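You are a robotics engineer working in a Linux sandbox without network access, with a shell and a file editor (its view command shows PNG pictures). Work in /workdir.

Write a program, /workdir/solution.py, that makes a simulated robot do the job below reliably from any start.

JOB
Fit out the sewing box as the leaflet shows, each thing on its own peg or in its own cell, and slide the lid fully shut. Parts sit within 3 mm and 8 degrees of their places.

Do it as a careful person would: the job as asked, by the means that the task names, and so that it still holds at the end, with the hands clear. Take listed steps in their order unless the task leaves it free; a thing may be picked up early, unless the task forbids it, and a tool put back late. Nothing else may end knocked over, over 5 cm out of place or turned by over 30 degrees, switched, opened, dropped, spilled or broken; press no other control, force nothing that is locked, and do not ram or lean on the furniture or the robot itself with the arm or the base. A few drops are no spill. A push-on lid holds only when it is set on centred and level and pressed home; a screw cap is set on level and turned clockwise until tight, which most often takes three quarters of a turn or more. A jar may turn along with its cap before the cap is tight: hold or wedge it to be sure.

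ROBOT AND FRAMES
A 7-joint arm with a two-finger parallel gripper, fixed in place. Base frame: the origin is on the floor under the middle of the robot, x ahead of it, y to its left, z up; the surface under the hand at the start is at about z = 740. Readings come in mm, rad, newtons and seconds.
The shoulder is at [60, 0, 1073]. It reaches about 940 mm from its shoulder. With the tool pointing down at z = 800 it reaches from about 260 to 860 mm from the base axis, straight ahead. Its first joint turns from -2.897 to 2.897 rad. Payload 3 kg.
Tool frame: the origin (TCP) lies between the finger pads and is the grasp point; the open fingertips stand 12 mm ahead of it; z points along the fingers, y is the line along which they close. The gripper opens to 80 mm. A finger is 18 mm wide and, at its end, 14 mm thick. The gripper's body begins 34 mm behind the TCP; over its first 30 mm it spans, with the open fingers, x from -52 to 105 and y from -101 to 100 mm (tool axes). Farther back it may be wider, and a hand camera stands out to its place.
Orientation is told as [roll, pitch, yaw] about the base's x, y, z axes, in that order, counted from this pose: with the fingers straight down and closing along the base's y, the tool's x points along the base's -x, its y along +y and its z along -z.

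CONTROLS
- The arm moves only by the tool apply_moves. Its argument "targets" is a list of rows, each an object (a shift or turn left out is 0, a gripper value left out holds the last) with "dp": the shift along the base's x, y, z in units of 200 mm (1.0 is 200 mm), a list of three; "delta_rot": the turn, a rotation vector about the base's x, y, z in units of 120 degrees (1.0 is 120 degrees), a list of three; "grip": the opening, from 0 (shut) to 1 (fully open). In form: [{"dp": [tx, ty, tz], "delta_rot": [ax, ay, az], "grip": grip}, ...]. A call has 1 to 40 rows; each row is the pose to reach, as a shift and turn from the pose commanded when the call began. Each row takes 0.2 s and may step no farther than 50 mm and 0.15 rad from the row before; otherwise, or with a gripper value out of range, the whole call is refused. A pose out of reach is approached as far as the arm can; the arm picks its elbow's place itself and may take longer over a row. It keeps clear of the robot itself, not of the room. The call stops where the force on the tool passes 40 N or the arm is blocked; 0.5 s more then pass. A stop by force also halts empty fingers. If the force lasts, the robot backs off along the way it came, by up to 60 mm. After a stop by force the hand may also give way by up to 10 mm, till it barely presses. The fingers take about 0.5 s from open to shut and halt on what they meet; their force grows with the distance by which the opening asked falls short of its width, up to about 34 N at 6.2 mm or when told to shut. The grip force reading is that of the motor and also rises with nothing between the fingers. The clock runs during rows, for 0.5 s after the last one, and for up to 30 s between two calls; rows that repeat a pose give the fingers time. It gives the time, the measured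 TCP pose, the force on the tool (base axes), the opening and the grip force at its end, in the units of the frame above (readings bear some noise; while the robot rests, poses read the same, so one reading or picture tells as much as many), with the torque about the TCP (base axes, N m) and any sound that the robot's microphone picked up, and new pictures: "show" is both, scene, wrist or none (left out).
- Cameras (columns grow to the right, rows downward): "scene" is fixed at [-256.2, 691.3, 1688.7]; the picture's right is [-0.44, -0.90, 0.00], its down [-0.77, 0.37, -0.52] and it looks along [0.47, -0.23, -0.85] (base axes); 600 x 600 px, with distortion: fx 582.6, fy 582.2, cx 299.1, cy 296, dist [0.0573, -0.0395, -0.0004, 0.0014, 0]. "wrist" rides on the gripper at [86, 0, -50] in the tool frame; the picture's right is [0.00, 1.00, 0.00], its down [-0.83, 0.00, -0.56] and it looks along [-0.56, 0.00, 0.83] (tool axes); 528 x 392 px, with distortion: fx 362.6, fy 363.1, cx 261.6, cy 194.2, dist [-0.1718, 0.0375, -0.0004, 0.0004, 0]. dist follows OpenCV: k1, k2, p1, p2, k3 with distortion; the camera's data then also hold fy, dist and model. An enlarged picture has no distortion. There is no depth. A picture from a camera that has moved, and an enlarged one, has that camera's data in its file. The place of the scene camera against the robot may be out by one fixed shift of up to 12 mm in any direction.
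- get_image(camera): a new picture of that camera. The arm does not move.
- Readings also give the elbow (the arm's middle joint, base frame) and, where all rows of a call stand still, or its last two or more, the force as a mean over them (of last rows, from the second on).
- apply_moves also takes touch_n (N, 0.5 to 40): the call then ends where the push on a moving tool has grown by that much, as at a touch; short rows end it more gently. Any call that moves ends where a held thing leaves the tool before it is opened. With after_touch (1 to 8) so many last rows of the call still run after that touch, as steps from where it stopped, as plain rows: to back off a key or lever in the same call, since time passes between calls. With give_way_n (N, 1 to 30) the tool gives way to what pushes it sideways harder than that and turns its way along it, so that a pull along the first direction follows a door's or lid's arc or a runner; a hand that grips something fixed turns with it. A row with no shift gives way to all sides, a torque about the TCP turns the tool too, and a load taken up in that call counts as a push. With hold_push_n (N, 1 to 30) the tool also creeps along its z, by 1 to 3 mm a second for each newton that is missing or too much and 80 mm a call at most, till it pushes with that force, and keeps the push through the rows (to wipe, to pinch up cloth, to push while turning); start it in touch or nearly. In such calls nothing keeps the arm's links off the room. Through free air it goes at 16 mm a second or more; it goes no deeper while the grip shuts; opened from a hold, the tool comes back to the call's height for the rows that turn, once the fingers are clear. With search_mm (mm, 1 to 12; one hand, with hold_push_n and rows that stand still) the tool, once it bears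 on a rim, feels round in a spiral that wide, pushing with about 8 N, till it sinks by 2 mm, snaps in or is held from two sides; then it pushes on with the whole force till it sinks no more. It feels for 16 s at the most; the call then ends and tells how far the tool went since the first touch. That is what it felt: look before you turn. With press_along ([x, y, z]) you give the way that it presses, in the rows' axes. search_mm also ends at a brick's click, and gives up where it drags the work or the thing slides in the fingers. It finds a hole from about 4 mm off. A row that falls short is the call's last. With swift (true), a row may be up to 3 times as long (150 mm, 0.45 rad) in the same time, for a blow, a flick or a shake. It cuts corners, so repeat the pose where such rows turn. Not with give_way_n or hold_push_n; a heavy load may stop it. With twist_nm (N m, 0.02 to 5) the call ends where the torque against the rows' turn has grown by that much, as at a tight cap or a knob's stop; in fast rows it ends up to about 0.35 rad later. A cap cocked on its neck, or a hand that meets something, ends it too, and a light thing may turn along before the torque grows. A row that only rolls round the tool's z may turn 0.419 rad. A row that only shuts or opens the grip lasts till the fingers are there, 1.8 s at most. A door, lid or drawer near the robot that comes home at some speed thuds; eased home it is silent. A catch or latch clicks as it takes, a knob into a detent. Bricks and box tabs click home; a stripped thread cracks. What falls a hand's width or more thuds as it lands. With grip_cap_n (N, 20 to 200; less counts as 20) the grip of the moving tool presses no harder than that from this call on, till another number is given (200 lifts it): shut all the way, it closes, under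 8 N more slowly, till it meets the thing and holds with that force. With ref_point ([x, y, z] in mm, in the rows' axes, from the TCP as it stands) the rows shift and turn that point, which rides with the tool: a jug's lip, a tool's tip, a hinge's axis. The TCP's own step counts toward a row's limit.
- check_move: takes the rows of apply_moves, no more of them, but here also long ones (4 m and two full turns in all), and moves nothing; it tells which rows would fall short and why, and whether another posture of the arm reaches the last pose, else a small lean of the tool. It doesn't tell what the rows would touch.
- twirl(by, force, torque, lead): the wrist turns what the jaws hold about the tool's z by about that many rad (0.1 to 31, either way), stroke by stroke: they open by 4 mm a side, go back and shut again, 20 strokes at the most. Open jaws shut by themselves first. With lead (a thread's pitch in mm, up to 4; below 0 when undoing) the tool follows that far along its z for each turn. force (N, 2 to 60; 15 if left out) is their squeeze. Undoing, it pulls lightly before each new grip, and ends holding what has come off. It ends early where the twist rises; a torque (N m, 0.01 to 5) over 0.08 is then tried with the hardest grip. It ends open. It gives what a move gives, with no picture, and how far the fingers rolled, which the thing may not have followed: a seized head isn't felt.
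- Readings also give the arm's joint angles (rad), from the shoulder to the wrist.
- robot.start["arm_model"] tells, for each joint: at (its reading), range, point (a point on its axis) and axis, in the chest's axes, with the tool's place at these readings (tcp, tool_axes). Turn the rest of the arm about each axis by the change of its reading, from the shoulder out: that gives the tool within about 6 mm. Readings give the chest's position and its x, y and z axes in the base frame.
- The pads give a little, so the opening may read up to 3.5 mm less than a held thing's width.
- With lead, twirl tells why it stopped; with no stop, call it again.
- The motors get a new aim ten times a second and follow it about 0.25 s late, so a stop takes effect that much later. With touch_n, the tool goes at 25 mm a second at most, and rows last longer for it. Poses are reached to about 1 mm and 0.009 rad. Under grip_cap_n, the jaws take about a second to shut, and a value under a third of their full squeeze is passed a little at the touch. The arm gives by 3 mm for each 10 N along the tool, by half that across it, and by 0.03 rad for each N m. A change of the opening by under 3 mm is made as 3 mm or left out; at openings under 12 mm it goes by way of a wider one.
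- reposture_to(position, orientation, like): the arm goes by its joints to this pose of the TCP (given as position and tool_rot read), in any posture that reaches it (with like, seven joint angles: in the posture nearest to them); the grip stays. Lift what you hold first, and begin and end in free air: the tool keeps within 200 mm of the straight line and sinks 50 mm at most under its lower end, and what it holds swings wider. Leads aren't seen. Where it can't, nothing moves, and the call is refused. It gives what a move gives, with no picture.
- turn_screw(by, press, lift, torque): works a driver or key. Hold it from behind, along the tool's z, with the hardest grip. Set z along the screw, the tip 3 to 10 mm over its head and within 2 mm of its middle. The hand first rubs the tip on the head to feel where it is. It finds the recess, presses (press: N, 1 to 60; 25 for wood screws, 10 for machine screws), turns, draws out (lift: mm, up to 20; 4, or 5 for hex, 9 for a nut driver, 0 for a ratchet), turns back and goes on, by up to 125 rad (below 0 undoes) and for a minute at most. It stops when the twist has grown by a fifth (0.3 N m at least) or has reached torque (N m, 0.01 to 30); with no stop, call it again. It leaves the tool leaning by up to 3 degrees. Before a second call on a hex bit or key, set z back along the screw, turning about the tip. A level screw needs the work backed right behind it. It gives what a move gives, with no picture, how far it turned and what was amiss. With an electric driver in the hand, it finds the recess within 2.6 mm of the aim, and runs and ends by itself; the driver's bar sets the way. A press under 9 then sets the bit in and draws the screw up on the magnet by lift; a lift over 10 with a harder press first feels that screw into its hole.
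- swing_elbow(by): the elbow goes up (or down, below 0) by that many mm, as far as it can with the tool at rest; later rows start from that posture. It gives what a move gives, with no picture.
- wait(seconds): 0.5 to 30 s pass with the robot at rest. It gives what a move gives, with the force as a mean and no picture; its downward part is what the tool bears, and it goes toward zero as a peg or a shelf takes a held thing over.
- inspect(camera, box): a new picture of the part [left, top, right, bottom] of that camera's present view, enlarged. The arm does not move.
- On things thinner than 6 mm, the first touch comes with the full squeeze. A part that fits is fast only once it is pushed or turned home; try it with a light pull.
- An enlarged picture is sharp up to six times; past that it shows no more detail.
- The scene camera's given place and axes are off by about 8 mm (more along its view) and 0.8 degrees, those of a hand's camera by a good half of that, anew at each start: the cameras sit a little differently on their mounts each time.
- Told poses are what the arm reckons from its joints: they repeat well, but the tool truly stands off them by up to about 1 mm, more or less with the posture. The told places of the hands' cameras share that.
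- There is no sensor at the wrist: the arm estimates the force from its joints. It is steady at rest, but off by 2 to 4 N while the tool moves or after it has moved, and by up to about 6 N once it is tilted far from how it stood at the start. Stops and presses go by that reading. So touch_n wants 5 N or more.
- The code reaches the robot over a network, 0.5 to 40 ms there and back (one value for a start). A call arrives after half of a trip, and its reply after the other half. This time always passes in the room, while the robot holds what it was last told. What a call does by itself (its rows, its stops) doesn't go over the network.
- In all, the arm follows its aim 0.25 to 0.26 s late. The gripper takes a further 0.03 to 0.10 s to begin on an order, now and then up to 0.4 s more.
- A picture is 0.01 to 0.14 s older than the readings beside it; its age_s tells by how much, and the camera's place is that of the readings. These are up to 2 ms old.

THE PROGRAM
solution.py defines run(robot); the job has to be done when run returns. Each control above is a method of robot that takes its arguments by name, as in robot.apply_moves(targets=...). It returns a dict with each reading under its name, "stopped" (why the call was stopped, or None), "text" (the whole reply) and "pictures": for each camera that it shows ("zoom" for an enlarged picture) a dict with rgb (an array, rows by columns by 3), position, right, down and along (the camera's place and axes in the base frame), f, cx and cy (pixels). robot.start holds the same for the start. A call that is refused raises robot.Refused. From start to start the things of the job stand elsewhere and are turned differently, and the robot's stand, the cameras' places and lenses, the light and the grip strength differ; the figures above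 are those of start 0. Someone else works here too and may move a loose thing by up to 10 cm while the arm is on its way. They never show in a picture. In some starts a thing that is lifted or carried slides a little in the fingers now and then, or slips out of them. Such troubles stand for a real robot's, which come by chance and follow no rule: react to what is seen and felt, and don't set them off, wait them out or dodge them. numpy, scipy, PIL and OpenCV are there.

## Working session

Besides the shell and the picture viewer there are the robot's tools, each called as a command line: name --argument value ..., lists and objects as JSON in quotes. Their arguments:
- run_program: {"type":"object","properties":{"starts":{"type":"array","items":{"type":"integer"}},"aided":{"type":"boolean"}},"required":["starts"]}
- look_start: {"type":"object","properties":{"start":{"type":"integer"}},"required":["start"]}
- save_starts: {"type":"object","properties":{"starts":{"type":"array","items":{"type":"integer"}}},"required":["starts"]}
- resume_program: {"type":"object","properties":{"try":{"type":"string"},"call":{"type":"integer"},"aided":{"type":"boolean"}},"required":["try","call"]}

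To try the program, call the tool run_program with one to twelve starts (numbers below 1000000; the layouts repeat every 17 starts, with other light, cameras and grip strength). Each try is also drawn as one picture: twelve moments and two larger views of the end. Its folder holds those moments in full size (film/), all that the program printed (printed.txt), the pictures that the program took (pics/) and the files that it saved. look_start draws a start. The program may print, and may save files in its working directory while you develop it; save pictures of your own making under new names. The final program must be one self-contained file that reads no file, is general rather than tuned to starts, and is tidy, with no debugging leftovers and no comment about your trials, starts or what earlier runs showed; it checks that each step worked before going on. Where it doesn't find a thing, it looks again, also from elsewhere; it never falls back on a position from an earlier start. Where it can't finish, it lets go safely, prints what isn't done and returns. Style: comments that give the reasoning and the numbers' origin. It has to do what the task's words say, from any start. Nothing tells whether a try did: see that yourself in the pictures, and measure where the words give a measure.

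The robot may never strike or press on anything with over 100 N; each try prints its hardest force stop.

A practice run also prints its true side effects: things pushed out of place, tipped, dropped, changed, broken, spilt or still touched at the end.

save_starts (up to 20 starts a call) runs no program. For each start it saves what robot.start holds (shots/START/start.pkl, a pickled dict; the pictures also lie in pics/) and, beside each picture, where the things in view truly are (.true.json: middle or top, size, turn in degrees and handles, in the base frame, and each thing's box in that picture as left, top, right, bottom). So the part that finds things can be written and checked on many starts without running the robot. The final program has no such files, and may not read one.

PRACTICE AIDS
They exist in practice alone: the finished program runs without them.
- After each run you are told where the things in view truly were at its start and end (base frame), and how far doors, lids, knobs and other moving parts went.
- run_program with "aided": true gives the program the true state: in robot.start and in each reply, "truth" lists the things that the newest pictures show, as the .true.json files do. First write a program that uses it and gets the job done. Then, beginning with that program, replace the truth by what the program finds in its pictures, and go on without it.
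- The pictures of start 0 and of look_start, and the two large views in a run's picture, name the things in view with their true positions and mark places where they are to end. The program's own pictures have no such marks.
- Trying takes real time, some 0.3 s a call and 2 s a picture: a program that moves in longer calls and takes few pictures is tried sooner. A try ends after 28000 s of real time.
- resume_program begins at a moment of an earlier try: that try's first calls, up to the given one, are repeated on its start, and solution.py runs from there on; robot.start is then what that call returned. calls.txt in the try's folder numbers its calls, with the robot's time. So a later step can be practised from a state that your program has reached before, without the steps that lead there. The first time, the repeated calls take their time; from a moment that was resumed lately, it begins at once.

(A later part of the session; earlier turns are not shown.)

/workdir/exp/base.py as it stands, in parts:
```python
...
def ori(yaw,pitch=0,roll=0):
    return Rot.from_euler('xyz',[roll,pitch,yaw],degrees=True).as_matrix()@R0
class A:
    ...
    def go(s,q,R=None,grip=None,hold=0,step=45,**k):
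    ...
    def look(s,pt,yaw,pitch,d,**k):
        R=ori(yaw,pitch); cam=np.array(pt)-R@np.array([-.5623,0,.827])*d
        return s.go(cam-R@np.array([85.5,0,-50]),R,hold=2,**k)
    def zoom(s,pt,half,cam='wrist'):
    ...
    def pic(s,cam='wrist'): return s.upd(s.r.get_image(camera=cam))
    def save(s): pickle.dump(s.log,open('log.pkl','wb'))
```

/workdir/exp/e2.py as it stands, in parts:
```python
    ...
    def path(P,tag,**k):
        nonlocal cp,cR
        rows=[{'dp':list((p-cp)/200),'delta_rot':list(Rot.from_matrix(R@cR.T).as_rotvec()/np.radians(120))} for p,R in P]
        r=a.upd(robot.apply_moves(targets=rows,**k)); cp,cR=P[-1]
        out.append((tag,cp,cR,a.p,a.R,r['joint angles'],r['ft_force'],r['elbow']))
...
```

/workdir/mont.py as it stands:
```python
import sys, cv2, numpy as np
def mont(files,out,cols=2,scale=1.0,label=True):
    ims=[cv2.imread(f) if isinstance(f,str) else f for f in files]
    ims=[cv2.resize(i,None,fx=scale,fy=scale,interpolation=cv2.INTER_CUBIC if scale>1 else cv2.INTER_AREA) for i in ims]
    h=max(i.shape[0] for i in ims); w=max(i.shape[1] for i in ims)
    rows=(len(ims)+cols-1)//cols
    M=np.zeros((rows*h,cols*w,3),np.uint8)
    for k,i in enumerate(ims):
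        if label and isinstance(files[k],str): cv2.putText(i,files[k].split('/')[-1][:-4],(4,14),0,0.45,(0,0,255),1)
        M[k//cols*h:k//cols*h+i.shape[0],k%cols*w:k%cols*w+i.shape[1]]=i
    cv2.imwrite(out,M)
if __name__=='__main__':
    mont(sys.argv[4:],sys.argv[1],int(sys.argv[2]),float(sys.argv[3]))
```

View /workdir/v/a.png

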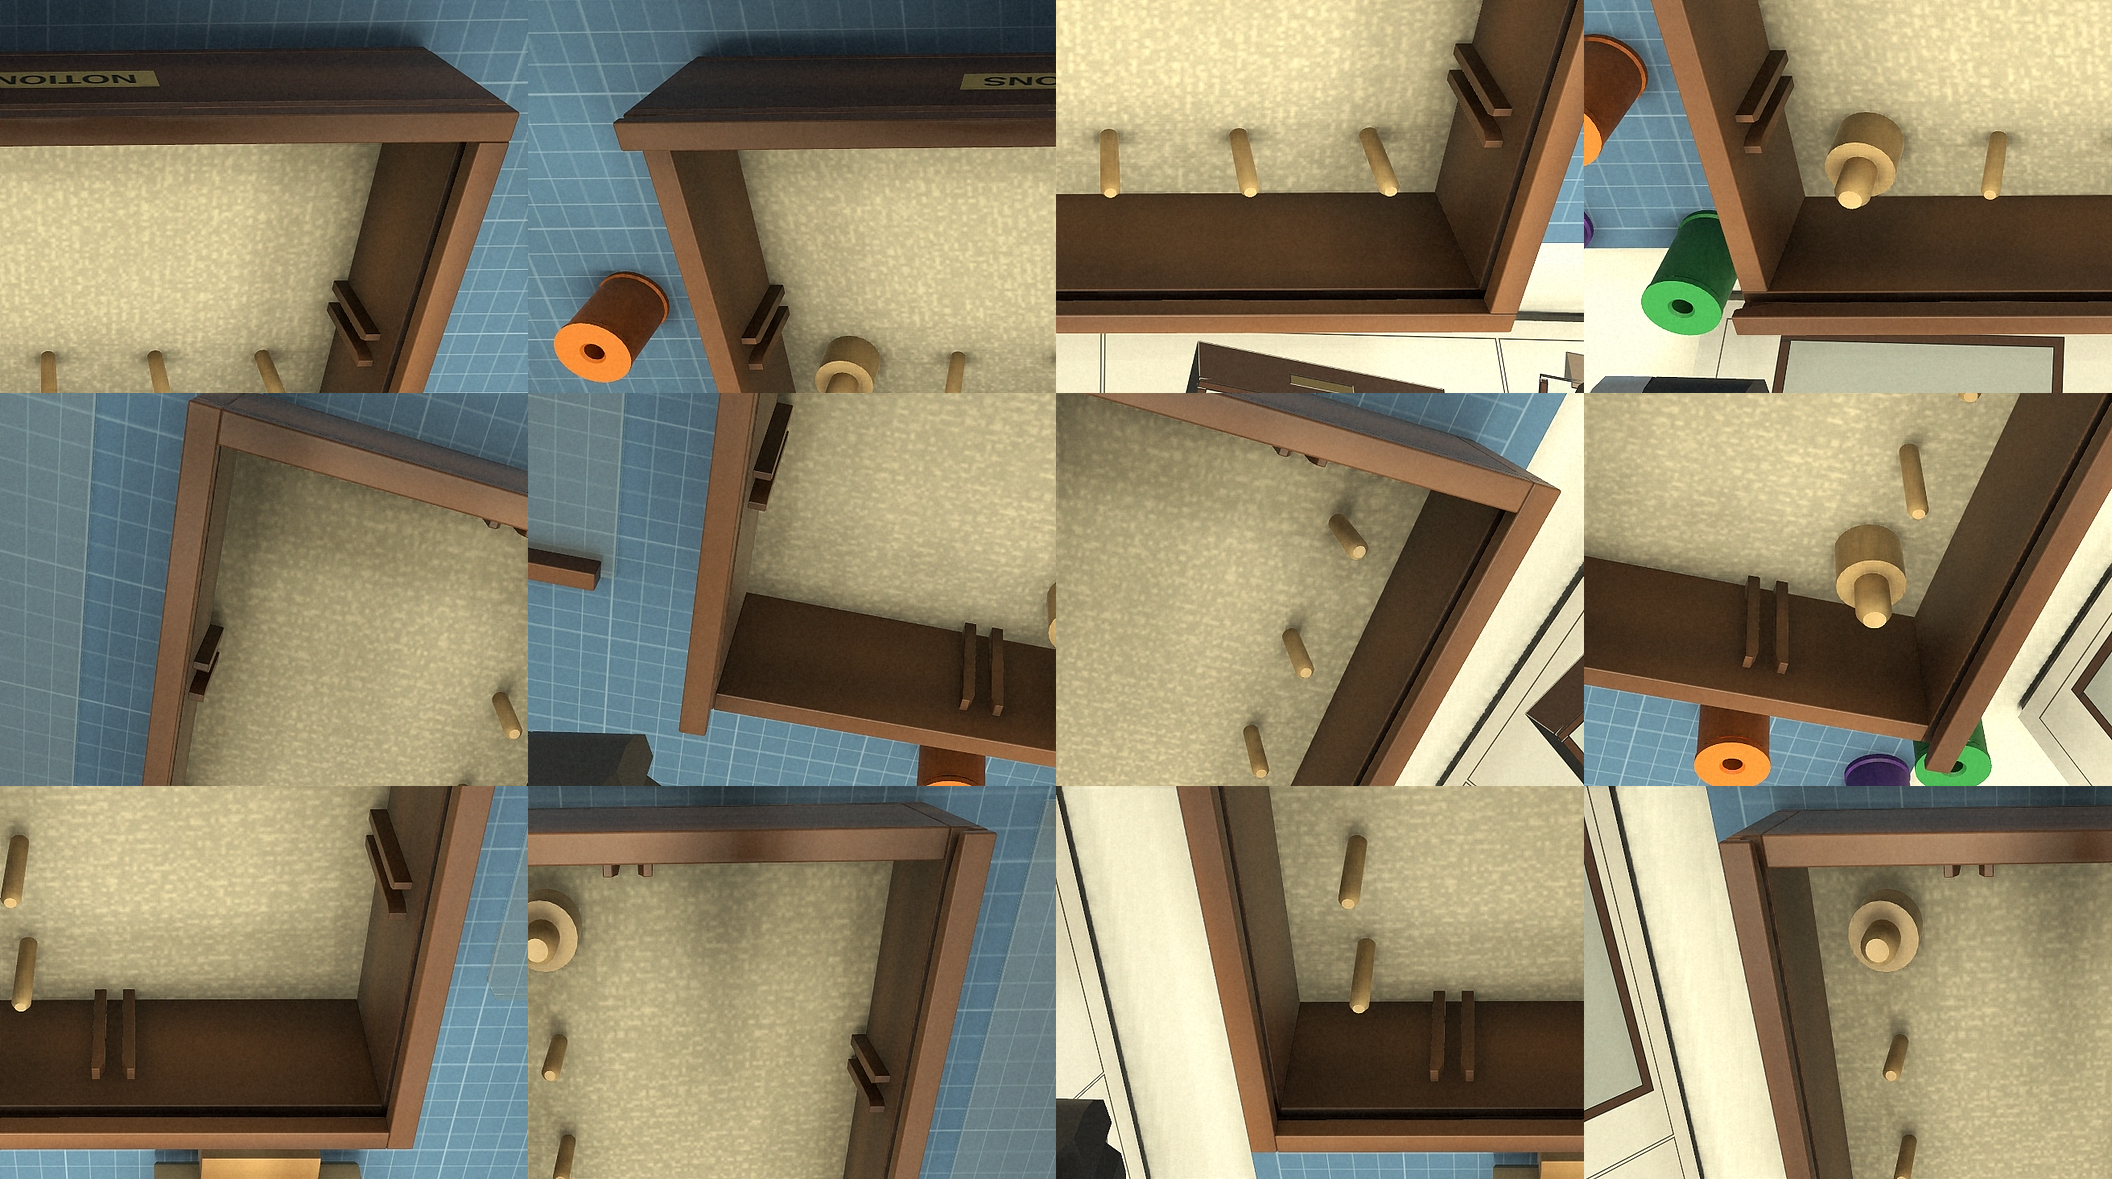

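```bash
cd /workdir; mkdir -p meas; cat > meas/eng.py <<'EOF'
import numpy as np, cv2, pickle
from scipy.spatial.transform import Rotation as Rot
np.set_printoptions(suppress=True,linewidth=200,precision=2)
def T(p=(0,0,0),rv=(0,0,0)):
    M=np.eye(4); M[:3,:3]=Rot.from_rotvec(rv).as_matrix(); M[:3,3]=p; return M
def ap(M,X): return X@M[:3,:3].T+M[:3,3]
inv=np.linalg.inv
MOUNT=np.eye(4); MOUNT[:3,:3]=Rot.from_matrix(np.array([[0,1,0],[-.827,0,-.5622],[-.5622,0,.827]]).T).as_matrix(); MOUNT[:3,3]=[86,0,-50]
class View:
    def __init__(s,pic):
        s.pic=pic; s.told=np.eye(4); s.told[:3,:3]=Rot.from_matrix(np.array([pic['right'],pic['down'],pic['along']]).T).as_matrix(); s.told[:3,3]=pic['position']
        s.tool=s.told@inv(MOUNT)
        s.img=cv2.GaussianBlur(np.sqrt(pic['rgb'].astype(np.float32)),(0,0),0.7)
        s.f=np.array([pic['f'],pic.get('fy',pic['f'])]); s.c=np.array([pic['cx'],pic['cy']]); s.d=np.array(pic.get('dist',np.zeros(5)))
        s.h,s.w=s.img.shape[:2]
    def pix(s,Xc):
        u=Xc[:,:2]/Xc[:,2:]; r=(u*u).sum(1,keepdims=True); k1,k2,p1,p2,_=s.d; x,y=u[:,:1],u[:,1:]
        u=u*(1+k1*r+k2*r*r)+np.hstack([2*p1*x*y+p2*(r+2*x*x),p1*(r+2*y*y)+2*p2*x*y])
        return u*s.f+s.c
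    def ray(s,uv):
        K=np.array([[s.f[0],0,s.c[0]],[0,s.f[1],s.c[1]],[0,0,1]])
        u=cv2.undistortPointsIter(np.array(uv,float).reshape(-1,1,2),K,s.d,None,None,(3,30,1e-9)).reshape(-1,2)
        return np.c_[u,np.ones(len(u))]
def seg(a,b,n):
    a,b=np.array(a,float),np.array(b,float); t=(np.arange(n)+.5)/n
    return np.c_[a+t[:,None]*(b-a),np.tile((b-a)/np.linalg.norm(b-a),(n,1))]
def circ(x,y,z,r,n):
    t=np.arange(n)*2*np.pi/n
    return np.c_[x+r*np.cos(t),y+r*np.sin(t),z+0*t,-np.sin(t),np.cos(t),0*t]
def sil(x,y,z0,z1,r0,r1,eye,n):
    d=np.array([eye[0]-x,eye[1]-y]); D=np.hypot(*d); re=r0+(r1-r0)*(eye[2]-z0)/(z1-z0)
    a=np.arccos(np.clip(re/D,-1,1)); b=np.arctan2(d[1],d[0])
    return np.vstack([seg([x+r0*np.cos(t),y+r0*np.sin(t),z0],[x+r1*np.cos(t),y+r1*np.sin(t),z1],n) for t in (b+a,b-a)])
def hidden(P,eye,solids,eps=0.6):
    d=eye-P; L=np.linalg.norm(d,axis=1); d=d/L[:,None]; d=np.where(abs(d)<1e-9,1e-9,d); out=np.zeros(len(P),bool); m=0.15
    for s in solids:
        if len(s)==6:
            lo,hi=np.array(s[0::2])+m,np.array(s[1::2])-m
            a,b=(lo-P)/d,(hi-P)/d; t0=np.minimum(a,b).max(1); t1=np.maximum(a,b).min(1)
        else:
            x,y,z0,z1,r=s; q=P[:,:2]-[x,y]; A=(d[:,:2]**2).sum(1); Bq=(q*d[:,:2]).sum(1); C=(q*q).sum(1)-(r-m)**2
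            D=Bq*Bq-A*C; sq=np.sqrt(np.maximum(D,0)); a,b=(z0+m-P[:,2])/d[:,2],(z1-m-P[:,2])/d[:,2]
            t0=np.maximum((-Bq-sq)/A,np.minimum(a,b)); t1=np.minimum((-Bq+sq)/A,np.maximum(a,b))
        out|=(t1>t0+1e-6)&(t1>eps)&(t0<L)
    return out
FING=[(-12,12,39,75,-60,13),(-12,12,-75,-39,-60,13)]
def match(v,uv,nr,r,thr=0.12):
    k=np.arange(-r-2,r+2.01,0.5); tg=np.c_[-nr[:,1],nr[:,0]]
    prof=0
    for o in (-1.5,0,1.5):
        m=(uv[:,None]+nr[:,None]*k[None,:,None]+o*tg[:,None]).astype(np.float32)
        prof=prof+cv2.remap(v.img,m[...,0],m[...,1],cv2.INTER_LINEAR,borderMode=cv2.BORDER_REPLICATE)/3
    g=np.linalg.norm(prof[:,2:]-prof[:,:-2],axis=2); k=k[1:-1]
    pk=(g[:,1:-1]>=g[:,:-2])&(g[:,1:-1]>g[:,2:])
    sc=np.where(pk,g[:,1:-1]*np.exp(-.5*(k[1:-1]/r)**2),0); i=sc.argmax(1)+1; j=np.arange(len(g))
    a,b,c=g[j,i-1],g[j,i],g[j,i+1]
    return k[i]+0.5*0.5*(a-c)/np.minimum(a-2*b+c,-1e-6), np.where((sc.max(1)>thr),b,0)
def fit(views,model,par,free,radii,verbose=True,extra=None,fing=True):
    """model(par,eye)->(edges,solids); par has x,y,z,rx,ry,rz & he0..5"""
    par=dict(par)
    def frames(p,v):
        cam=v.told@T([p['h0'],p['h1'],p['h2']],np.array([p['h3'],p['h4'],p['h5']])/1000)
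        obj=T([p['x'],p['y'],p['z']],[0,0,np.radians(p['yaw'])])@T(rv=np.radians([p.get('rx',0),p.get('ry',0),0]))
        if p.get('intool'): obj=v.tool@obj
        return inv(cam)@obj,obj
    for r in radii:
        data=[]
        for v in views:
            M,obj=frames(par,v); eye=inv(M)[:3,3]; E,S=model(par,eye); Xc=ap(M,E[:,:3])
            uv=v.pix(Xc); tg=v.pix(ap(M,E[:,:3]+0.1*E[:,3:]))-uv; tg/=np.linalg.norm(tg,axis=1,keepdims=True)+1e-9; nr=np.c_[tg[:,1],-tg[:,0]]
            ok=(Xc[:,2]>20)&(abs(Xc[:,0]/Xc[:,2])<1.1)&(abs(Xc[:,1]/Xc[:,2])<.9)&(uv[:,0]>4)&(uv[:,1]>4)&(uv[:,0]<v.w-5)&(uv[:,1]<v.h-5)&~hidden(E[:,:3],eye,S)
            if fing: ok&=~hidden(ap(inv(v.tool)@obj,E[:,:3]),ap(inv(v.tool)@obj,eye),FING)
            idx=np.where(ok)[0]; v.drawn=uv[idx]
            if len(idx)==0: continue
            rr=max(1.2,r*v.f[0]/np.median(Xc[idx,2]))
            off,st=match(v,uv[idx],nr[idx],rr); g=st>0; idx=idx[g]
            data.append((v,idx,nr[idx],uv[idx]+nr[idx]*off[g,None],rr,np.minimum(st[g],0.6)))
        def res(p):
            out=[]
            for v,idx,nr,tar,rr,st in data:
                M,_=frames(p,v); E,_=model(p,inv(M)[:3,3])
                out.append(((v.pix(ap(M,E[idx,:3]))-tar)*nr).sum(1))
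            return np.concatenate(out)
        sc=np.concatenate([np.full(len(d[1]),d[4]/2) for d in data]); st=np.concatenate([d[5] for d in data])
        r0=res(par); J=np.array([(res({**par,k:par[k]+0.01})-r0)/0.01 for k in free]).T; d=np.zeros(len(free))
        for it in range(8):
            e=r0+J@d; w=st/(1+(e/sc)**2)**2; H=(J*w[:,None]).T@J+1e-3*np.eye(len(free)); d=-np.linalg.solve(H,(J*w[:,None]).T@r0)
        for k,x in zip(free,d): par[k]+=x
        if verbose: print(r,len(e),'mad px',round(np.median(abs(e)),3),'step',round(abs(d).max(),2))
    sd=np.sqrt(np.diag(inv(H)))*np.median(abs(e))*1.5
    print({k:round(par[k],2) for k in free})
    return par
def draw(v,scale=1):
    im=cv2.resize(v.pic['rgb'][:,:,::-1],None,fx=scale,fy=scale,interpolation=cv2.INTER_CUBIC)
    for u in v.drawn: cv2.circle(im,tuple(np.round(((u+.5)*scale-.5)*16).astype(int)),10,(0,255,0),-1,cv2.LINE_AA,4)
    return im
EOF
cat > meas/box.py <<'EOF'
from eng import *
import sys; sys.path.insert(0,'/workdir')
from mont import mont
def boxm(p,eye):
    g=lambda k:p[k]; L,W,l,w,H,F,Hl=map(g,'L W l w H F Hl'.split()); E=[]
    for s in (-1,1):
        E+=[seg([-L+2,s*W,H],[L-2,s*W,H],40),seg([-l+2,s*w,H],[L-2,s*w,H],40),seg([-l+2,s*w,F],[l-2,s*w,F],40),seg([s*l,-w+2,F],[s*l,w-2,F],25),seg([L,s*w,H],[L,s*W,H],3)]
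        if p['fine']: E+=[seg([-l+2,s*w,p['g0']],[l-2,s*w,p['g0']],30),seg([-l+2,s*w,p['g1']],[l-2,s*w,p['g1']],30)]
    E+=[seg([-L,-W+2,H],[-L,W-2,H],25),seg([-l,-w+2,H],[-l,w-2,H],25),seg([L,-w+2,Hl],[L,w-2,Hl],25),seg([l,-w+2,Hl],[l,w-2,Hl],25)]
    S=[(-L,L,w,W,0,H),(-L,L,-W,-w,0,H),(-L,-l,-W,W,0,H),(l,L,-W,W,0,Hl)]
    if p['fine']:
        for i in range(4):
            x,y=p[f'px{i}'],p['py']; E+=[sil(x,y,F+3,p['ph']-4,p['pr'],p['pr'],eye,6),circ(x,y,p['ph'],p['pt'],12)]; S+=[(x,y,F,p['ph']-2,p['pr'])]
        x,y=p['tx'],p['ty']
        E+=[sil(x,y,F+2,p['th0'],p['tr0'],p['tr0'],eye,5),circ(x,y,p['th0'],p['tr0'],24),sil(x,y,p['th0']+1,p['th1']-4,p['tr1'],p['tr1'],eye,5),circ(x,y,p['th1'],p['tr2'],14)]
        S+=[(x,y,F,p['th0'],p['tr0']),(x,y,F,p['th1']-2,p['tr1'])]
        rh,rd=p['rh'],p['rd']
        for s in (-1,1):
            for t in (-1,1):
                a,b=sorted([p['ry0']+t*p['ri'],p['ry0']+t*p['ro']]); x=s*(l-rd)
                E+=[seg([x,a,F+1],[x,a,rh-5],8),seg([x,b,F+1],[x,b,rh-5],8),seg([x,a,F],[x,b,F],2),seg([x,p['ry0']+t*p['ro'],rh],[s*l,p['ry0']+t*p['ro'],rh],2),seg([x,p['ry0']+t*p['rt'],rh],[s*l,p['ry0']+t*p['rt'],rh],2),seg([x,p['ry0']+t*p['rt'],rh],[x,p['ry0']+t*p['ro'],rh],2)]
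                S+=[(*sorted([x,s*l]),a,b,F,rh-3)]
                a,b=sorted([s*p['sx']+t*p['si'],s*p['sx']+t*p['so']]); y=-w+p['sd']
                E+=[seg([a,y,F+1],[a,y,rh-5],8),seg([b,y,F+1],[b,y,rh-5],8),seg([a,y,F],[b,y,F],2)]
                S+=[(a,b,-w,y,F,rh-3)]
    return np.vstack(E),S
if __name__=='__main__':
    Lg=pickle.load(open('/workdir/runs/004_start0/log.pkl','rb'))
    V=[View(p) for c,p,*_ in Lg[2:]]; Wd=[v for v in V if v.f[0]<400]; Z=[v for v in V if v.f[0]>400]
    par=dict(x=352,y=571,z=749,yaw=-45,h0=0,h1=0,h2=0,h3=0,h4=0,h5=0,L=118,W=75.5,l=110,w=67.5,H=59,F=6,Hl=51,fine=0)
    HE=['h0','h1','h2','h3','h4','h5']
    par=fit(Wd,boxm,par,HE,[6,5,4,3,3,2])
    par=fit(Wd,boxm,par,HE+['x','y','z','yaw','F','Hl'],[3,2,2,1,1])
    par=fit(V,boxm,par,HE+['x','y','z','yaw','F','Hl','L','W','l','w'],[2,1,1,.5,.5])
    pickle.dump(par,open('box0.pkl','wb'))
    mont([draw(v) for v in Wd[:3]+Z[:3]],'/workdir/v/a.png',3,1)
EOF
cd meas; time python3 box.py
```

```text
6 3751 mad px 2.784 step 22.26
5 3734 mad px 2.394 step 3.83
4 3716 mad px 2.096 step 3.91
3 3696 mad px 1.554 step 6.0
3 3690 mad px 1.488 step 1.52
2 3547 mad px 0.89 step 1.02
{'h0': np.float64(2.64), 'h1': np.float64(2.31), 'h2': np.float64(4.06), 'h3': np.float64(6.89), 'h4': np.float64(-13.63), 'h5': np.float64(8.33)}
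3 3693 mad px 1.159 step 3.05
2 3573 mad px 0.777 step 1.32
2 3575 mad px 0.761 step 0.25
1 3005 mad px 0.399 step 4.21
1 2957 mad px 0.366 step 1.23
{'h0': np.float64(1.25), 'h1': np.float64(2.0), 'h2': np.float64(5.1), 'h3': np.float64(7.4), 'h4': np.float64(-8.74), 'h5': np.float64(1.44), 'x': np.float64(352.28), 'y': np.float64(571.3), 'z': np.float64(747.89), 'yaw': np.float64(-44.57), 'F': np.float64(5.82), 'Hl': np.float64(49.68)}
2 5579 mad px 0.901 step 6.61
1 4919 mad px 0.488 step 5.08
1 4872 mad px 0.475 step 0.78
0.5 4521 mad px 0.403 step 0.24
0.5 4487 mad px 0.39 step 0.24
{'h0': np.float64(1.12), 'h1': np.float64(2.25), 'h2': np.float64(7.83), 'h3': np.float64(9.02), 'h4': np.float64(-10.02), 'h5': np.float64(2.19), 'x': np.float64(352.28), 'y': np.float64(571.28), 'z': np.float64(747.7), 'yaw': np.float64(-44.61), 'F': np.float64(5.87), 'Hl': np.float64(49.73), 'L': np.float64(116.52), 'W': np.float64(74.58), 'l': np.float64(108.92), 'w': np.float64(66.97)}
real	0m2.883s
user	0m2.689s
sys	0m0.256s
```

View /workdir/v/a.png

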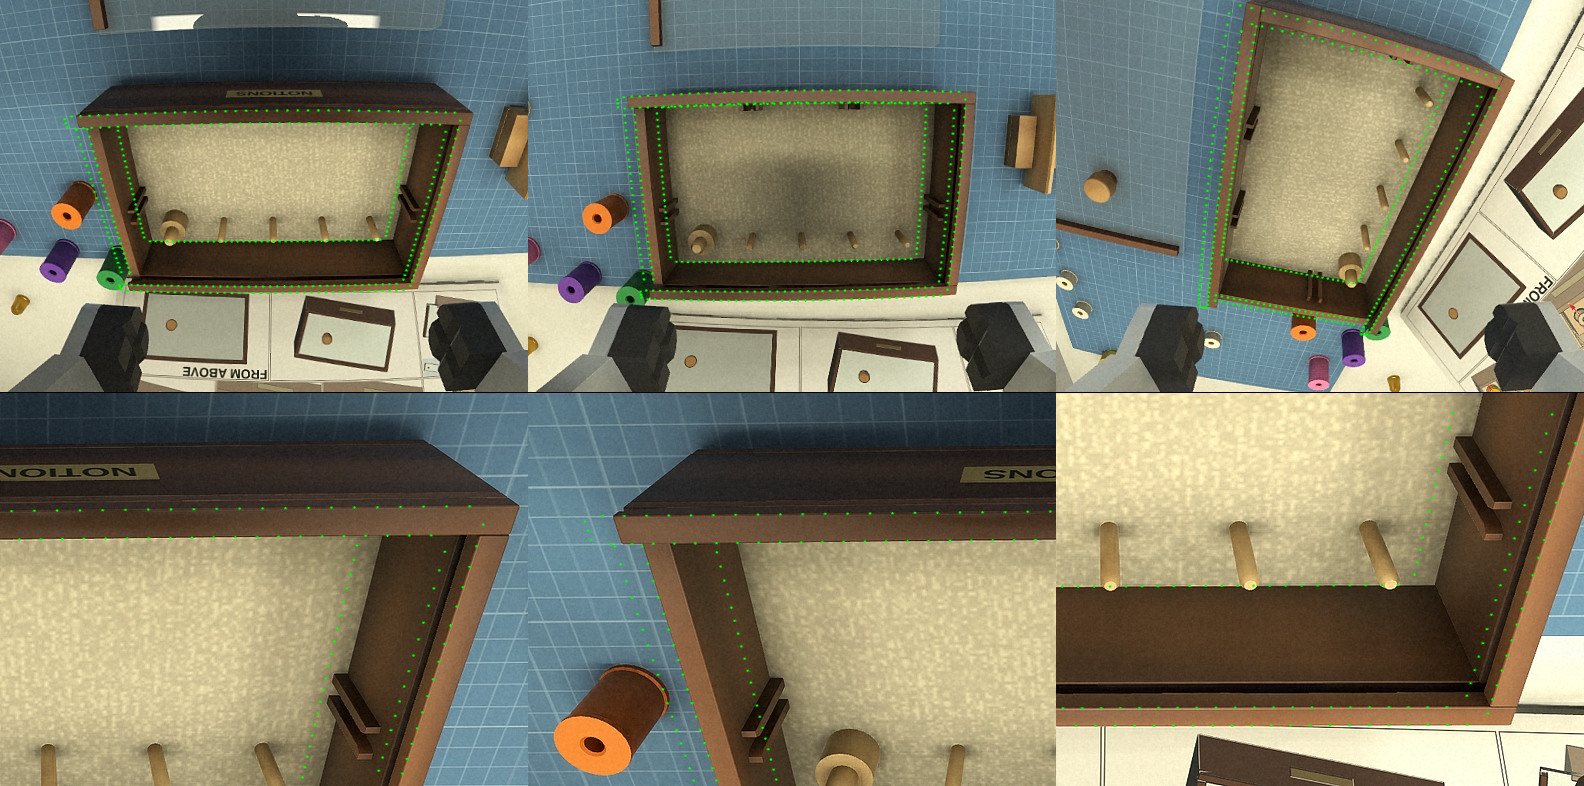

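```bash
cd /workdir/meas; sed -i "s/print({k:round(par\[k\],2) for k in free})/print(', '.join(f'{k}={par[k]:.2f}' for k in free))/" eng.py; cat > box2.py <<'EOF'
from box import *
Lg=pickle.load(open('/workdir/runs/004_start0/log.pkl','rb'))
V=[View(p) for c,p,*_ in Lg[2:]]; Wd=[v for v in V if v.f[0]<400]; Z=[v for v in V if v.f[0]>400]
par=dict(x=352,y=571,z=749,yaw=-45,h0=-6,h1=0,h2=3,h3=0,h4=0,h5=0,L=118,W=75.5,l=110,w=67.5,H=59,F=6,Hl=50,fine=0)
HE=['h0','h1','h2','h3','h4','h5']
par=fit(Wd,boxm,par,HE,[4,3,3,2],0)
par=fit(Wd,boxm,par,HE+['x','y','z','yaw','F','Hl'],[3,2,2,1,1],0)
par=fit(V,boxm,par,HE+['x','y','z','yaw','F','Hl','L','W','l','w'],[2,1,1,.5,.5])
pickle.dump(par,open('box0.pkl','wb'))
fit(Wd,boxm,par,HE+['x','y','z','yaw'],[.5,.5])
fit(Z,boxm,par,HE+['x','y','z','yaw'],[.5,.5])
par.update(fine=1,g0=50,g1=54.5,px0=-88,px1=-44,px2=0,px3=44,py=44,ph=34,pr=3,pt=2.2,tx=88,ty=44,th0=24,tr0=11,tr1=5.5,th1=40,tr2=4,rh=38,rd=5,ry0=18,ri=2.6,ro=5.6,rt=3.6,sx=36,si=2.6,so=5.6,sd=5)
fit(V,boxm,par,['x'],[.3])
mont([draw(v,1.3) for v in [Z[2],Z[3],Z[5],Z[7],Z[12],Z[17]]],'/workdir/v/a.png',3,1)
EOF
python3 box2.py
```

```text
h0=-5.54, h1=2.71, h2=3.69, h3=8.62, h4=-12.52, h5=8.19
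h0=-6.90, h1=2.24, h2=5.09, h3=8.07, h4=-8.15, h5=0.62, x=352.39, y=571.28, z=747.85, yaw=-44.52, F=5.68, Hl=49.15
2 5849 mad px 0.343 step 1.69
1 5843 mad px 0.34 step 0.49
1 5834 mad px 0.339 step 0.14
0.5 5818 mad px 0.301 step 2.39
0.5 5821 mad px 0.296 step 0.12
h0=-7.36, h1=2.56, h2=6.25, h3=9.85, h4=-7.16, h5=-3.50, x=352.48, y=571.20, z=747.89, yaw=-44.25, F=5.45, Hl=49.03, L=117.37, W=75.03, l=109.66, w=67.32
0.5 3734 mad px 0.177 step 4.0
0.5 3741 mad px 0.179 step 0.1
h0=-6.86, h1=2.48, h2=6.29, h3=8.93, h4=-8.19, h5=0.60, x=352.41, y=571.25, z=747.79, yaw=-44.52
0.5 2090 mad px 0.215 step 0.79
0.5 2091 mad px 0.217 step 0.08
h0=-7.38, h1=2.41, h2=6.48, h3=9.88, h4=-7.27, h5=-2.64, x=352.50, y=571.24, z=747.63, yaw=-44.31
0.3 11183 mad px 0.426 step 0.0
x=352.47
```

View /workdir/v/a.png

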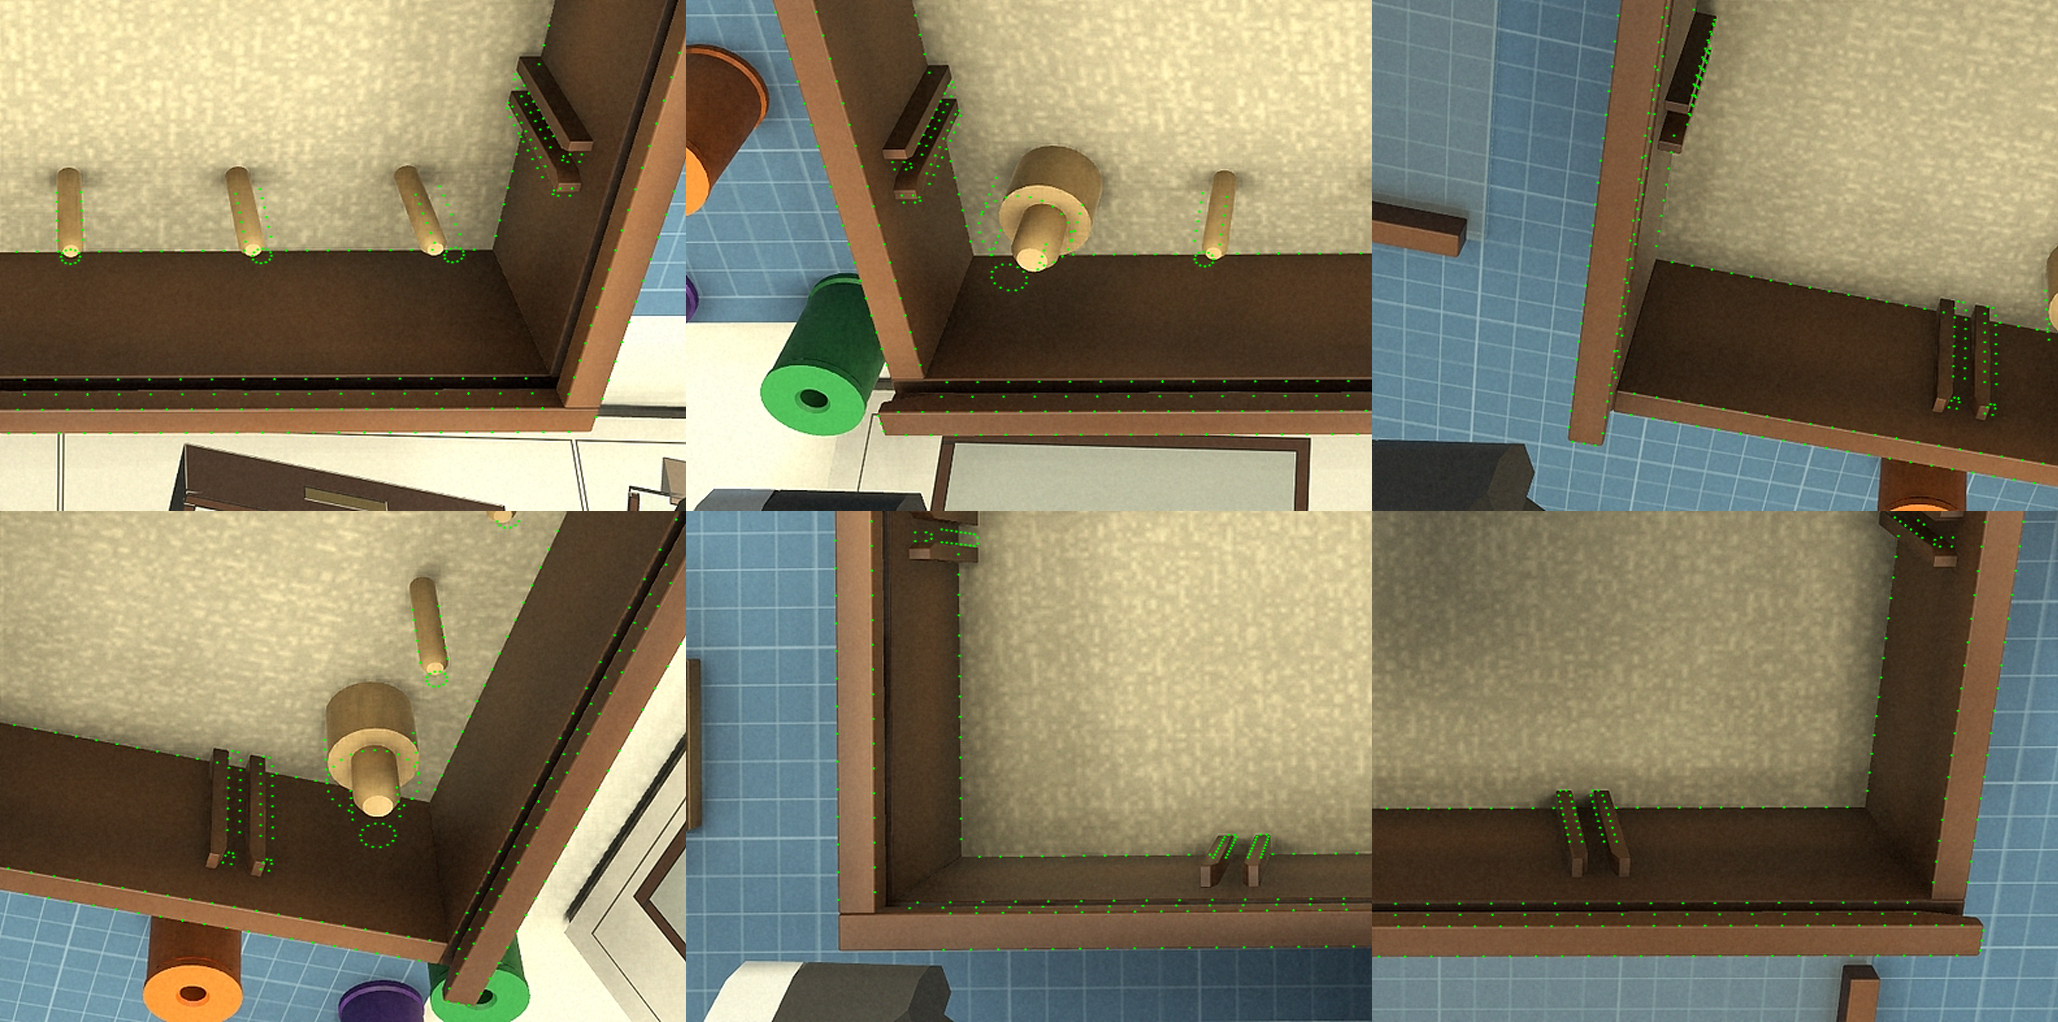

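```bash
cd /workdir/meas; cat > box3.py <<'EOF'
from box import *
Lg=pickle.load(open('/workdir/runs/004_start0/log.pkl','rb'))
V=[View(p) for c,p,*_ in Lg[2:]]; Wd=[v for v in V if v.f[0]<400]; Z=[v for v in V if v.f[0]>400]
par=pickle.load(open('box0.pkl','rb')); HE=['h0','h1','h2','h3','h4','h5']
par=fit(Z,boxm,par,HE+['x','y','z','yaw','F','Hl','L','W','l','w'],[.5,.5],0)
par.update(fine=1,g0=49,g1=53,px0=-84,px1=-42,px2=0,px3=42,py=42,ph=34,pr=2.8,pt=2.0,tx=84,ty=42,th0=21,tr0=10.5,tr1=5.5,th1=36,tr2=3.5,rh=38,rd=5,ry0=15,ri=2.6,ro=5.6,rt=3.6,sx=35,si=2.6,so=5.6,sd=5)
free='g0 g1 px0 px1 px2 px3 py ph pr pt tx ty th0 tr0 tr1 th1 tr2 rh rd ry0 ri ro rt sx si so sd'.split()
par=fit(Z,boxm,par,free,[1.5,1.2,1,1,.7,.7,.5,.5,.3],0)
pickle.dump(par,open('box1.pkl','wb'))
mont([draw(v,1.3) for v in [Z[2],Z[3],Z[5],Z[7],Z[12],Z[17]]],'/workdir/v/a.png',3,1)
EOF
python3 box3.py
cd /workdir; cat > exp/e3.py <<'EOF'
def run(robot):
    a=A(robot)
    c=np.array([352,571,0.]); u=np.array([.7071,-.7071,0]); v=np.array([.7071,.7071,0])
    B=lambda x,y,z:c+u*x+v*y+[0,0,z]
    def around(name,pt,half,views,d=190):
        a.log.append(('name',name,0,0,0))
        for yaw,pitch in views:
            a.go(a.p*[1,1,0]+[0,0,930]) if a.p[2]<930 else None
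            R=ori(yaw,pitch); tp=np.array(pt)-R@np.array([-.5623,0,.827])*d-R@np.array([85.5,0,-50])
            a.go([tp[0],tp[1],max(930,tp[2])],R)
            r=a.look(pt,yaw,pitch,d); a.zoom(pt,half)
            if r['stopped'] or np.abs(a.err[0]).max()>2: print(name,yaw,pitch,r['stopped'],a.err)
    a.go(B(250,-150,1000),ori(45))
    V4=[(45,-10),(-20,0),(110,30),(170,0)]
    around('reel',[584,426,766],36,V4)
    around('thimble',[694,485,750],24,[(45,-10),(-20,0),(110,0),(170,30)])
    around('bobbin',[477,342,755],22,V4)
    around('tape',[465,176,758],45,[(45,-10),(-20,0),(110,30),(150,0)])
    around('knob',B(48,-180,765),40,V4)
    around('strip',B(108,-130,755),35,V4)
    around('lidend',B(-112,-120,752),35,V4)
    around('block',[44,526,763],65,[(45,-10),(0,0),(110,30),(170,0),(250,0)])
    around('cushion',[-68,618,767],50,[(45,-10),(0,0),(110,30),(170,0)])
    around('short',[183,684,772],65,[(45,-10),(0,0),(110,30),(170,0),(135,0)])
    around('long',[45,808,757],130,[(135,0),(180,0),(90,0),(225,30)],220)
    around('longc',[45+25,808+25,757],35,[(135,0),(180,0),(225,30)],190)
    a.go(a.p*[1,1,0]+[0,0,950])
    around('mouth',B(114,71,800),22,[(135,-10),(100,-20),(180,-15),(45,0)],150)
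    around('rib',B(107,15,785),18,[(-45,0),(135,30),(45,0)],150)
    around('peg',B(0,42,783),15,[(45,0),(45,30),(135,0)],150)
    a.log.append(('name','hand',0,0,0))
    for yaw in (-26,64,154):
        a.go(B(0,-150,1000),ori(yaw)); a.zoom(a.p+[0,0,50],130,'scene')
    a.go(B(0,-150,1000),ori(64,0,0)); 
    a.go(B(0,-150,1000),ori(64,0,-50)); a.zoom(a.p+a.R@[0,0,-50],130,'scene')
    a.go(B(0,-150,1000),ori(64,0,50)); a.zoom(a.p+a.R@[0,0,-50],130,'scene')
    a.go(B(0,-150,1000),ori(-26,-50,0)); a.zoom(a.p+a.R@[0,0,-50],130,'scene');a.zoom(a.p+a.R@[0,0,-10],65,'scene')
    a.go(B(0,-150,1000),ori(-26,50,0)); a.zoom(a.p+a.R@[0,0,-50],130,'scene');a.zoom(a.p+a.R@[0,0,-10],65,'scene')
    a.save()
EOF
cat exp/base.py exp/e3.py > solution.py
```

```text
h0=-7.36, h1=2.42, h2=6.48, h3=9.95, h4=-7.36, h5=-2.33, x=352.50, y=571.24, z=747.62, yaw=-44.32, F=5.44, Hl=49.03, L=117.38, W=75.04, l=109.66, w=67.34
g0=49.73, g1=53.22, px0=-83.68, px1=-41.88, px2=-0.05, px3=41.77, py=42.80, ph=33.37, pr=2.97, pt=1.77, tx=83.53, ty=42.76, th0=21.59, tr0=10.92, tr1=5.50, th1=35.50, tr2=3.49, rh=39.11, rd=5.06, ry0=14.91, ri=2.84, ro=6.72, rt=4.30, sx=34.78, si=0.79, so=4.81, sd=5.23
```

View /workdir/v/a.png

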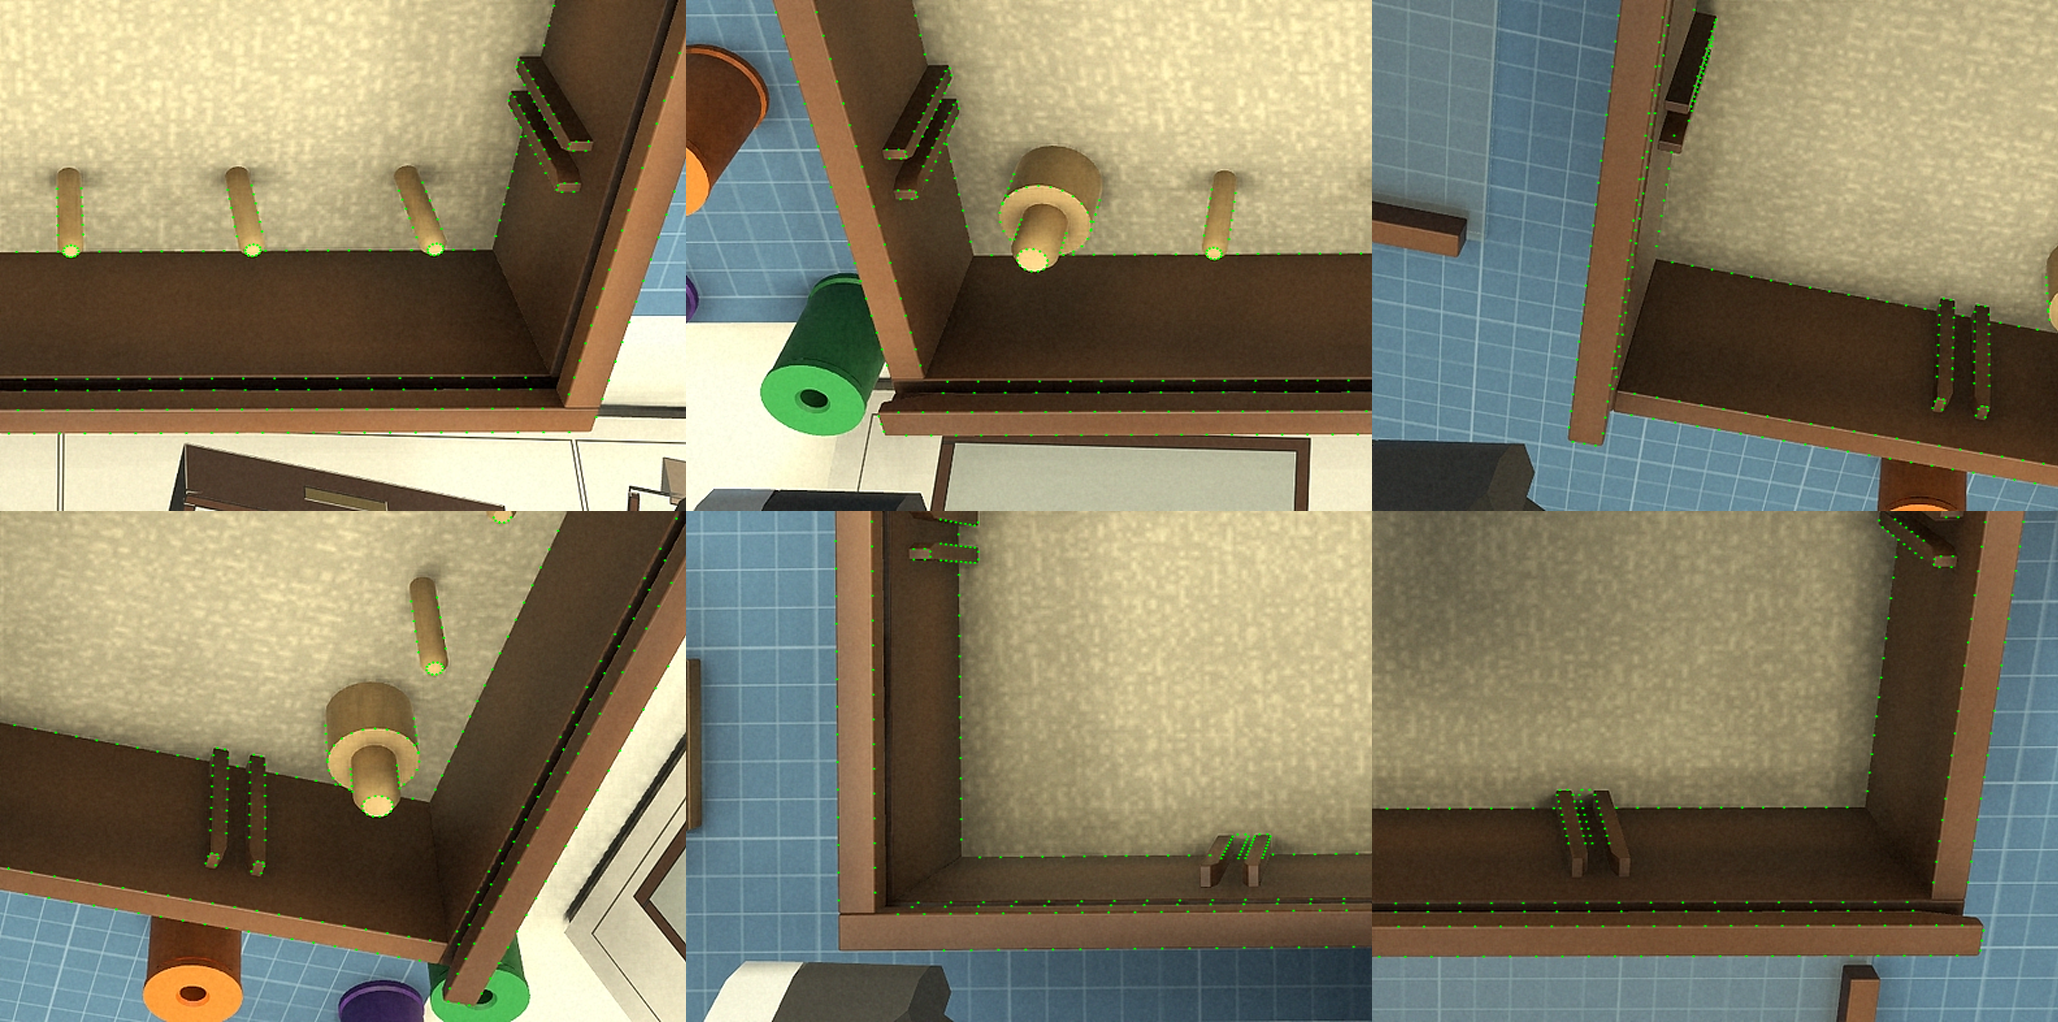

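run_program --starts '[0]'

```text
start 0: the program ran to its end; ended at 302 s after 251 calls; force stops 0; side effects: none; picture: runs/008_start0/film.png
truly, at the start (base frame, mm): walnut sewing box middle [352.0, 571.0, 778.0], turned -45.0 degrees; long divider middle [45.0, 808.0, 757.0], turned -136.0 degrees; short divider middle [147.0, 719.0, 772.0], turned 45.0 degrees; short divider middle [183.0, 684.0, 772.0], turned 45.0 degrees; pink silk reel middle [584.0, 426.0, 766.0], turned -177.0 degrees; orange silk reel middle [483.0, 467.0, 766.0], turned 160.0 degrees; green silk reel middle [521.0, 532.0, 766.0], turned 132.0 degrees; purple silk reel middle [556.0, 488.0, 766.0], turned 133.0 degrees; brass thimble middle [694.0, 485.0, 750.0], turned -154.0 degrees; bobbin block middle [44.0, 526.0, 763.0], turned -111.0 degrees; cream bobbin middle [477.0, 342.0, 755.0], turned -30.0 degrees; cream bobbin middle [364.0, 229.0, 755.0], turned -158.0 degrees; cream bobbin middle [277.0, 282.0, 755.0], turned 14.0 degrees; cream bobbin middle [321.0, 257.0, 755.0], turned 167.0 degrees; red pincushion middle [-68.0, 618.0, 767.0], turned -21.0 degrees; round tape measure middle [465.0, 176.0, 758.0], turned 50.0 degrees
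truly, at the end (base frame, mm): walnut sewing box middle [352.0, 571.0, 778.0], turned -45.0 degrees; long divider middle [45.0, 808.0, 757.0], turned -136.0 degrees; short divider middle [147.0, 719.0, 772.0], turned 45.0 degrees; short divider middle [183.0, 684.0, 772.0], turned 45.0 degrees; orange silk reel middle [483.0, 467.0, 766.0], turned 160.0 degrees; green silk reel middle [521.0, 532.0, 766.0], turned 132.0 degrees; purple silk reel middle [556.0, 488.0, 766.0], turned 133.0 degrees; brass thimble middle [694.0, 485.0, 750.0], turned -154.0 degrees; bobbin block middle [44.0, 526.0, 763.0], turned -111.0 degrees; cream bobbin middle [477.0, 342.0, 755.0], turned -30.0 degrees; cream bobbin middle [364.0, 229.0, 755.0], turned -158.0 degrees; cream bobbin middle [277.0, 282.0, 755.0], turned 14.0 degrees; cream bobbin middle [321.0, 257.0, 755.0], turned 167.0 degrees; red pincushion middle [-68.0, 618.0, 767.0], turned -21.0 degrees; round tape measure middle [465.0, 176.0, 758.0], turned 50.0 degrees; clear sliding lid middle [225.0, 439.0, 760.0], turned -45.0 degrees
cushion 45 -10 None (array([ 47.11, -13.49,  60.6 ]), array([  39.2,   58.9, -858.4]))
cushion 0 0 None (array([ 38.44, -38.8 ,  54.27]), array([  46.3, -126.2,  -87.6]))
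cushion 110 30 None (array([ 29.4 , -71.67,  59.25]), array([  643.4,  -419.5, -1939.5]))
cushion 170 0 None (array([ -3.41, -35.19,  56.07]), array([  198. ,    52.1, -3048.2]))
short 45 -10 None (array([-205.39,  -76.89,   56.4 ]), array([  30.5,   68.7, -868.5]))
short 0 0 None (array([-209.66, -104.8 ,   50.67]), array([  45.3, -126.2,  -87.7]))
short 110 30 None (array([-219.1 , -137.77,   54.35]), array([  643.4,  -419.5, -1939.5]))
short 170 0 None (array([-252.11, -101.09,   50.67]), array([  195. ,    52.5, -3048.5]))
short 135 0 None (array([-244.89,  -90.21,   50.37]), array([  171.7,    -7.3, -2439.6]))
long 135 0 None (array([-118.82, -202.18,   40.56]), array([  171.7,    -7.3, -2439.6]))
long 180 0 None (array([-0.61, -2.5 ,  0.66]), array([ 0. ,  2. , -1.6]))
longc 135 0 None (array([-12.79,  -9.61,  54.57]), array([   4.7, -111.1,  292.5]))
longc 180 0 None (array([-15.84, -24.6 ,  57.47]), array([  40.4,  -93.4, -426.8]))
peg 45 30 None (array([-4.69, -5.29, 69.95]), array([ 59.7, -58.5,  -1.9]))
```

```bash
cd /workdir; cat > meas/ld.py <<'EOF'
import pickle
def load(run):
    L=pickle.load(open(f'/workdir/runs/{run}/log.pkl','rb')); D={}; n='start'
    for c,p,*r in L:
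        if c=='name': n=p
        else: D.setdefault(n,[]).append(p)
    return D
EOF
python3 -c "
import sys; sys.path.insert(0,'meas')
from ld import load
from mont import mont
D=load('008_start0')
g=lambda n:[p['rgb'][:,:,::-1].copy() for p in D[n]]
mont(g('reel')+g('thimble')+g('bobbin')+g('tape')+g('mouth'),'v/a.png',4,.85)
mont(g('knob')+g('strip')+g('lidend')+g('block')[:4],'v/b.png',4,.8)
mont(g('hand'),'v/c.png',3,.9)
"
```

```text
(no output)
```

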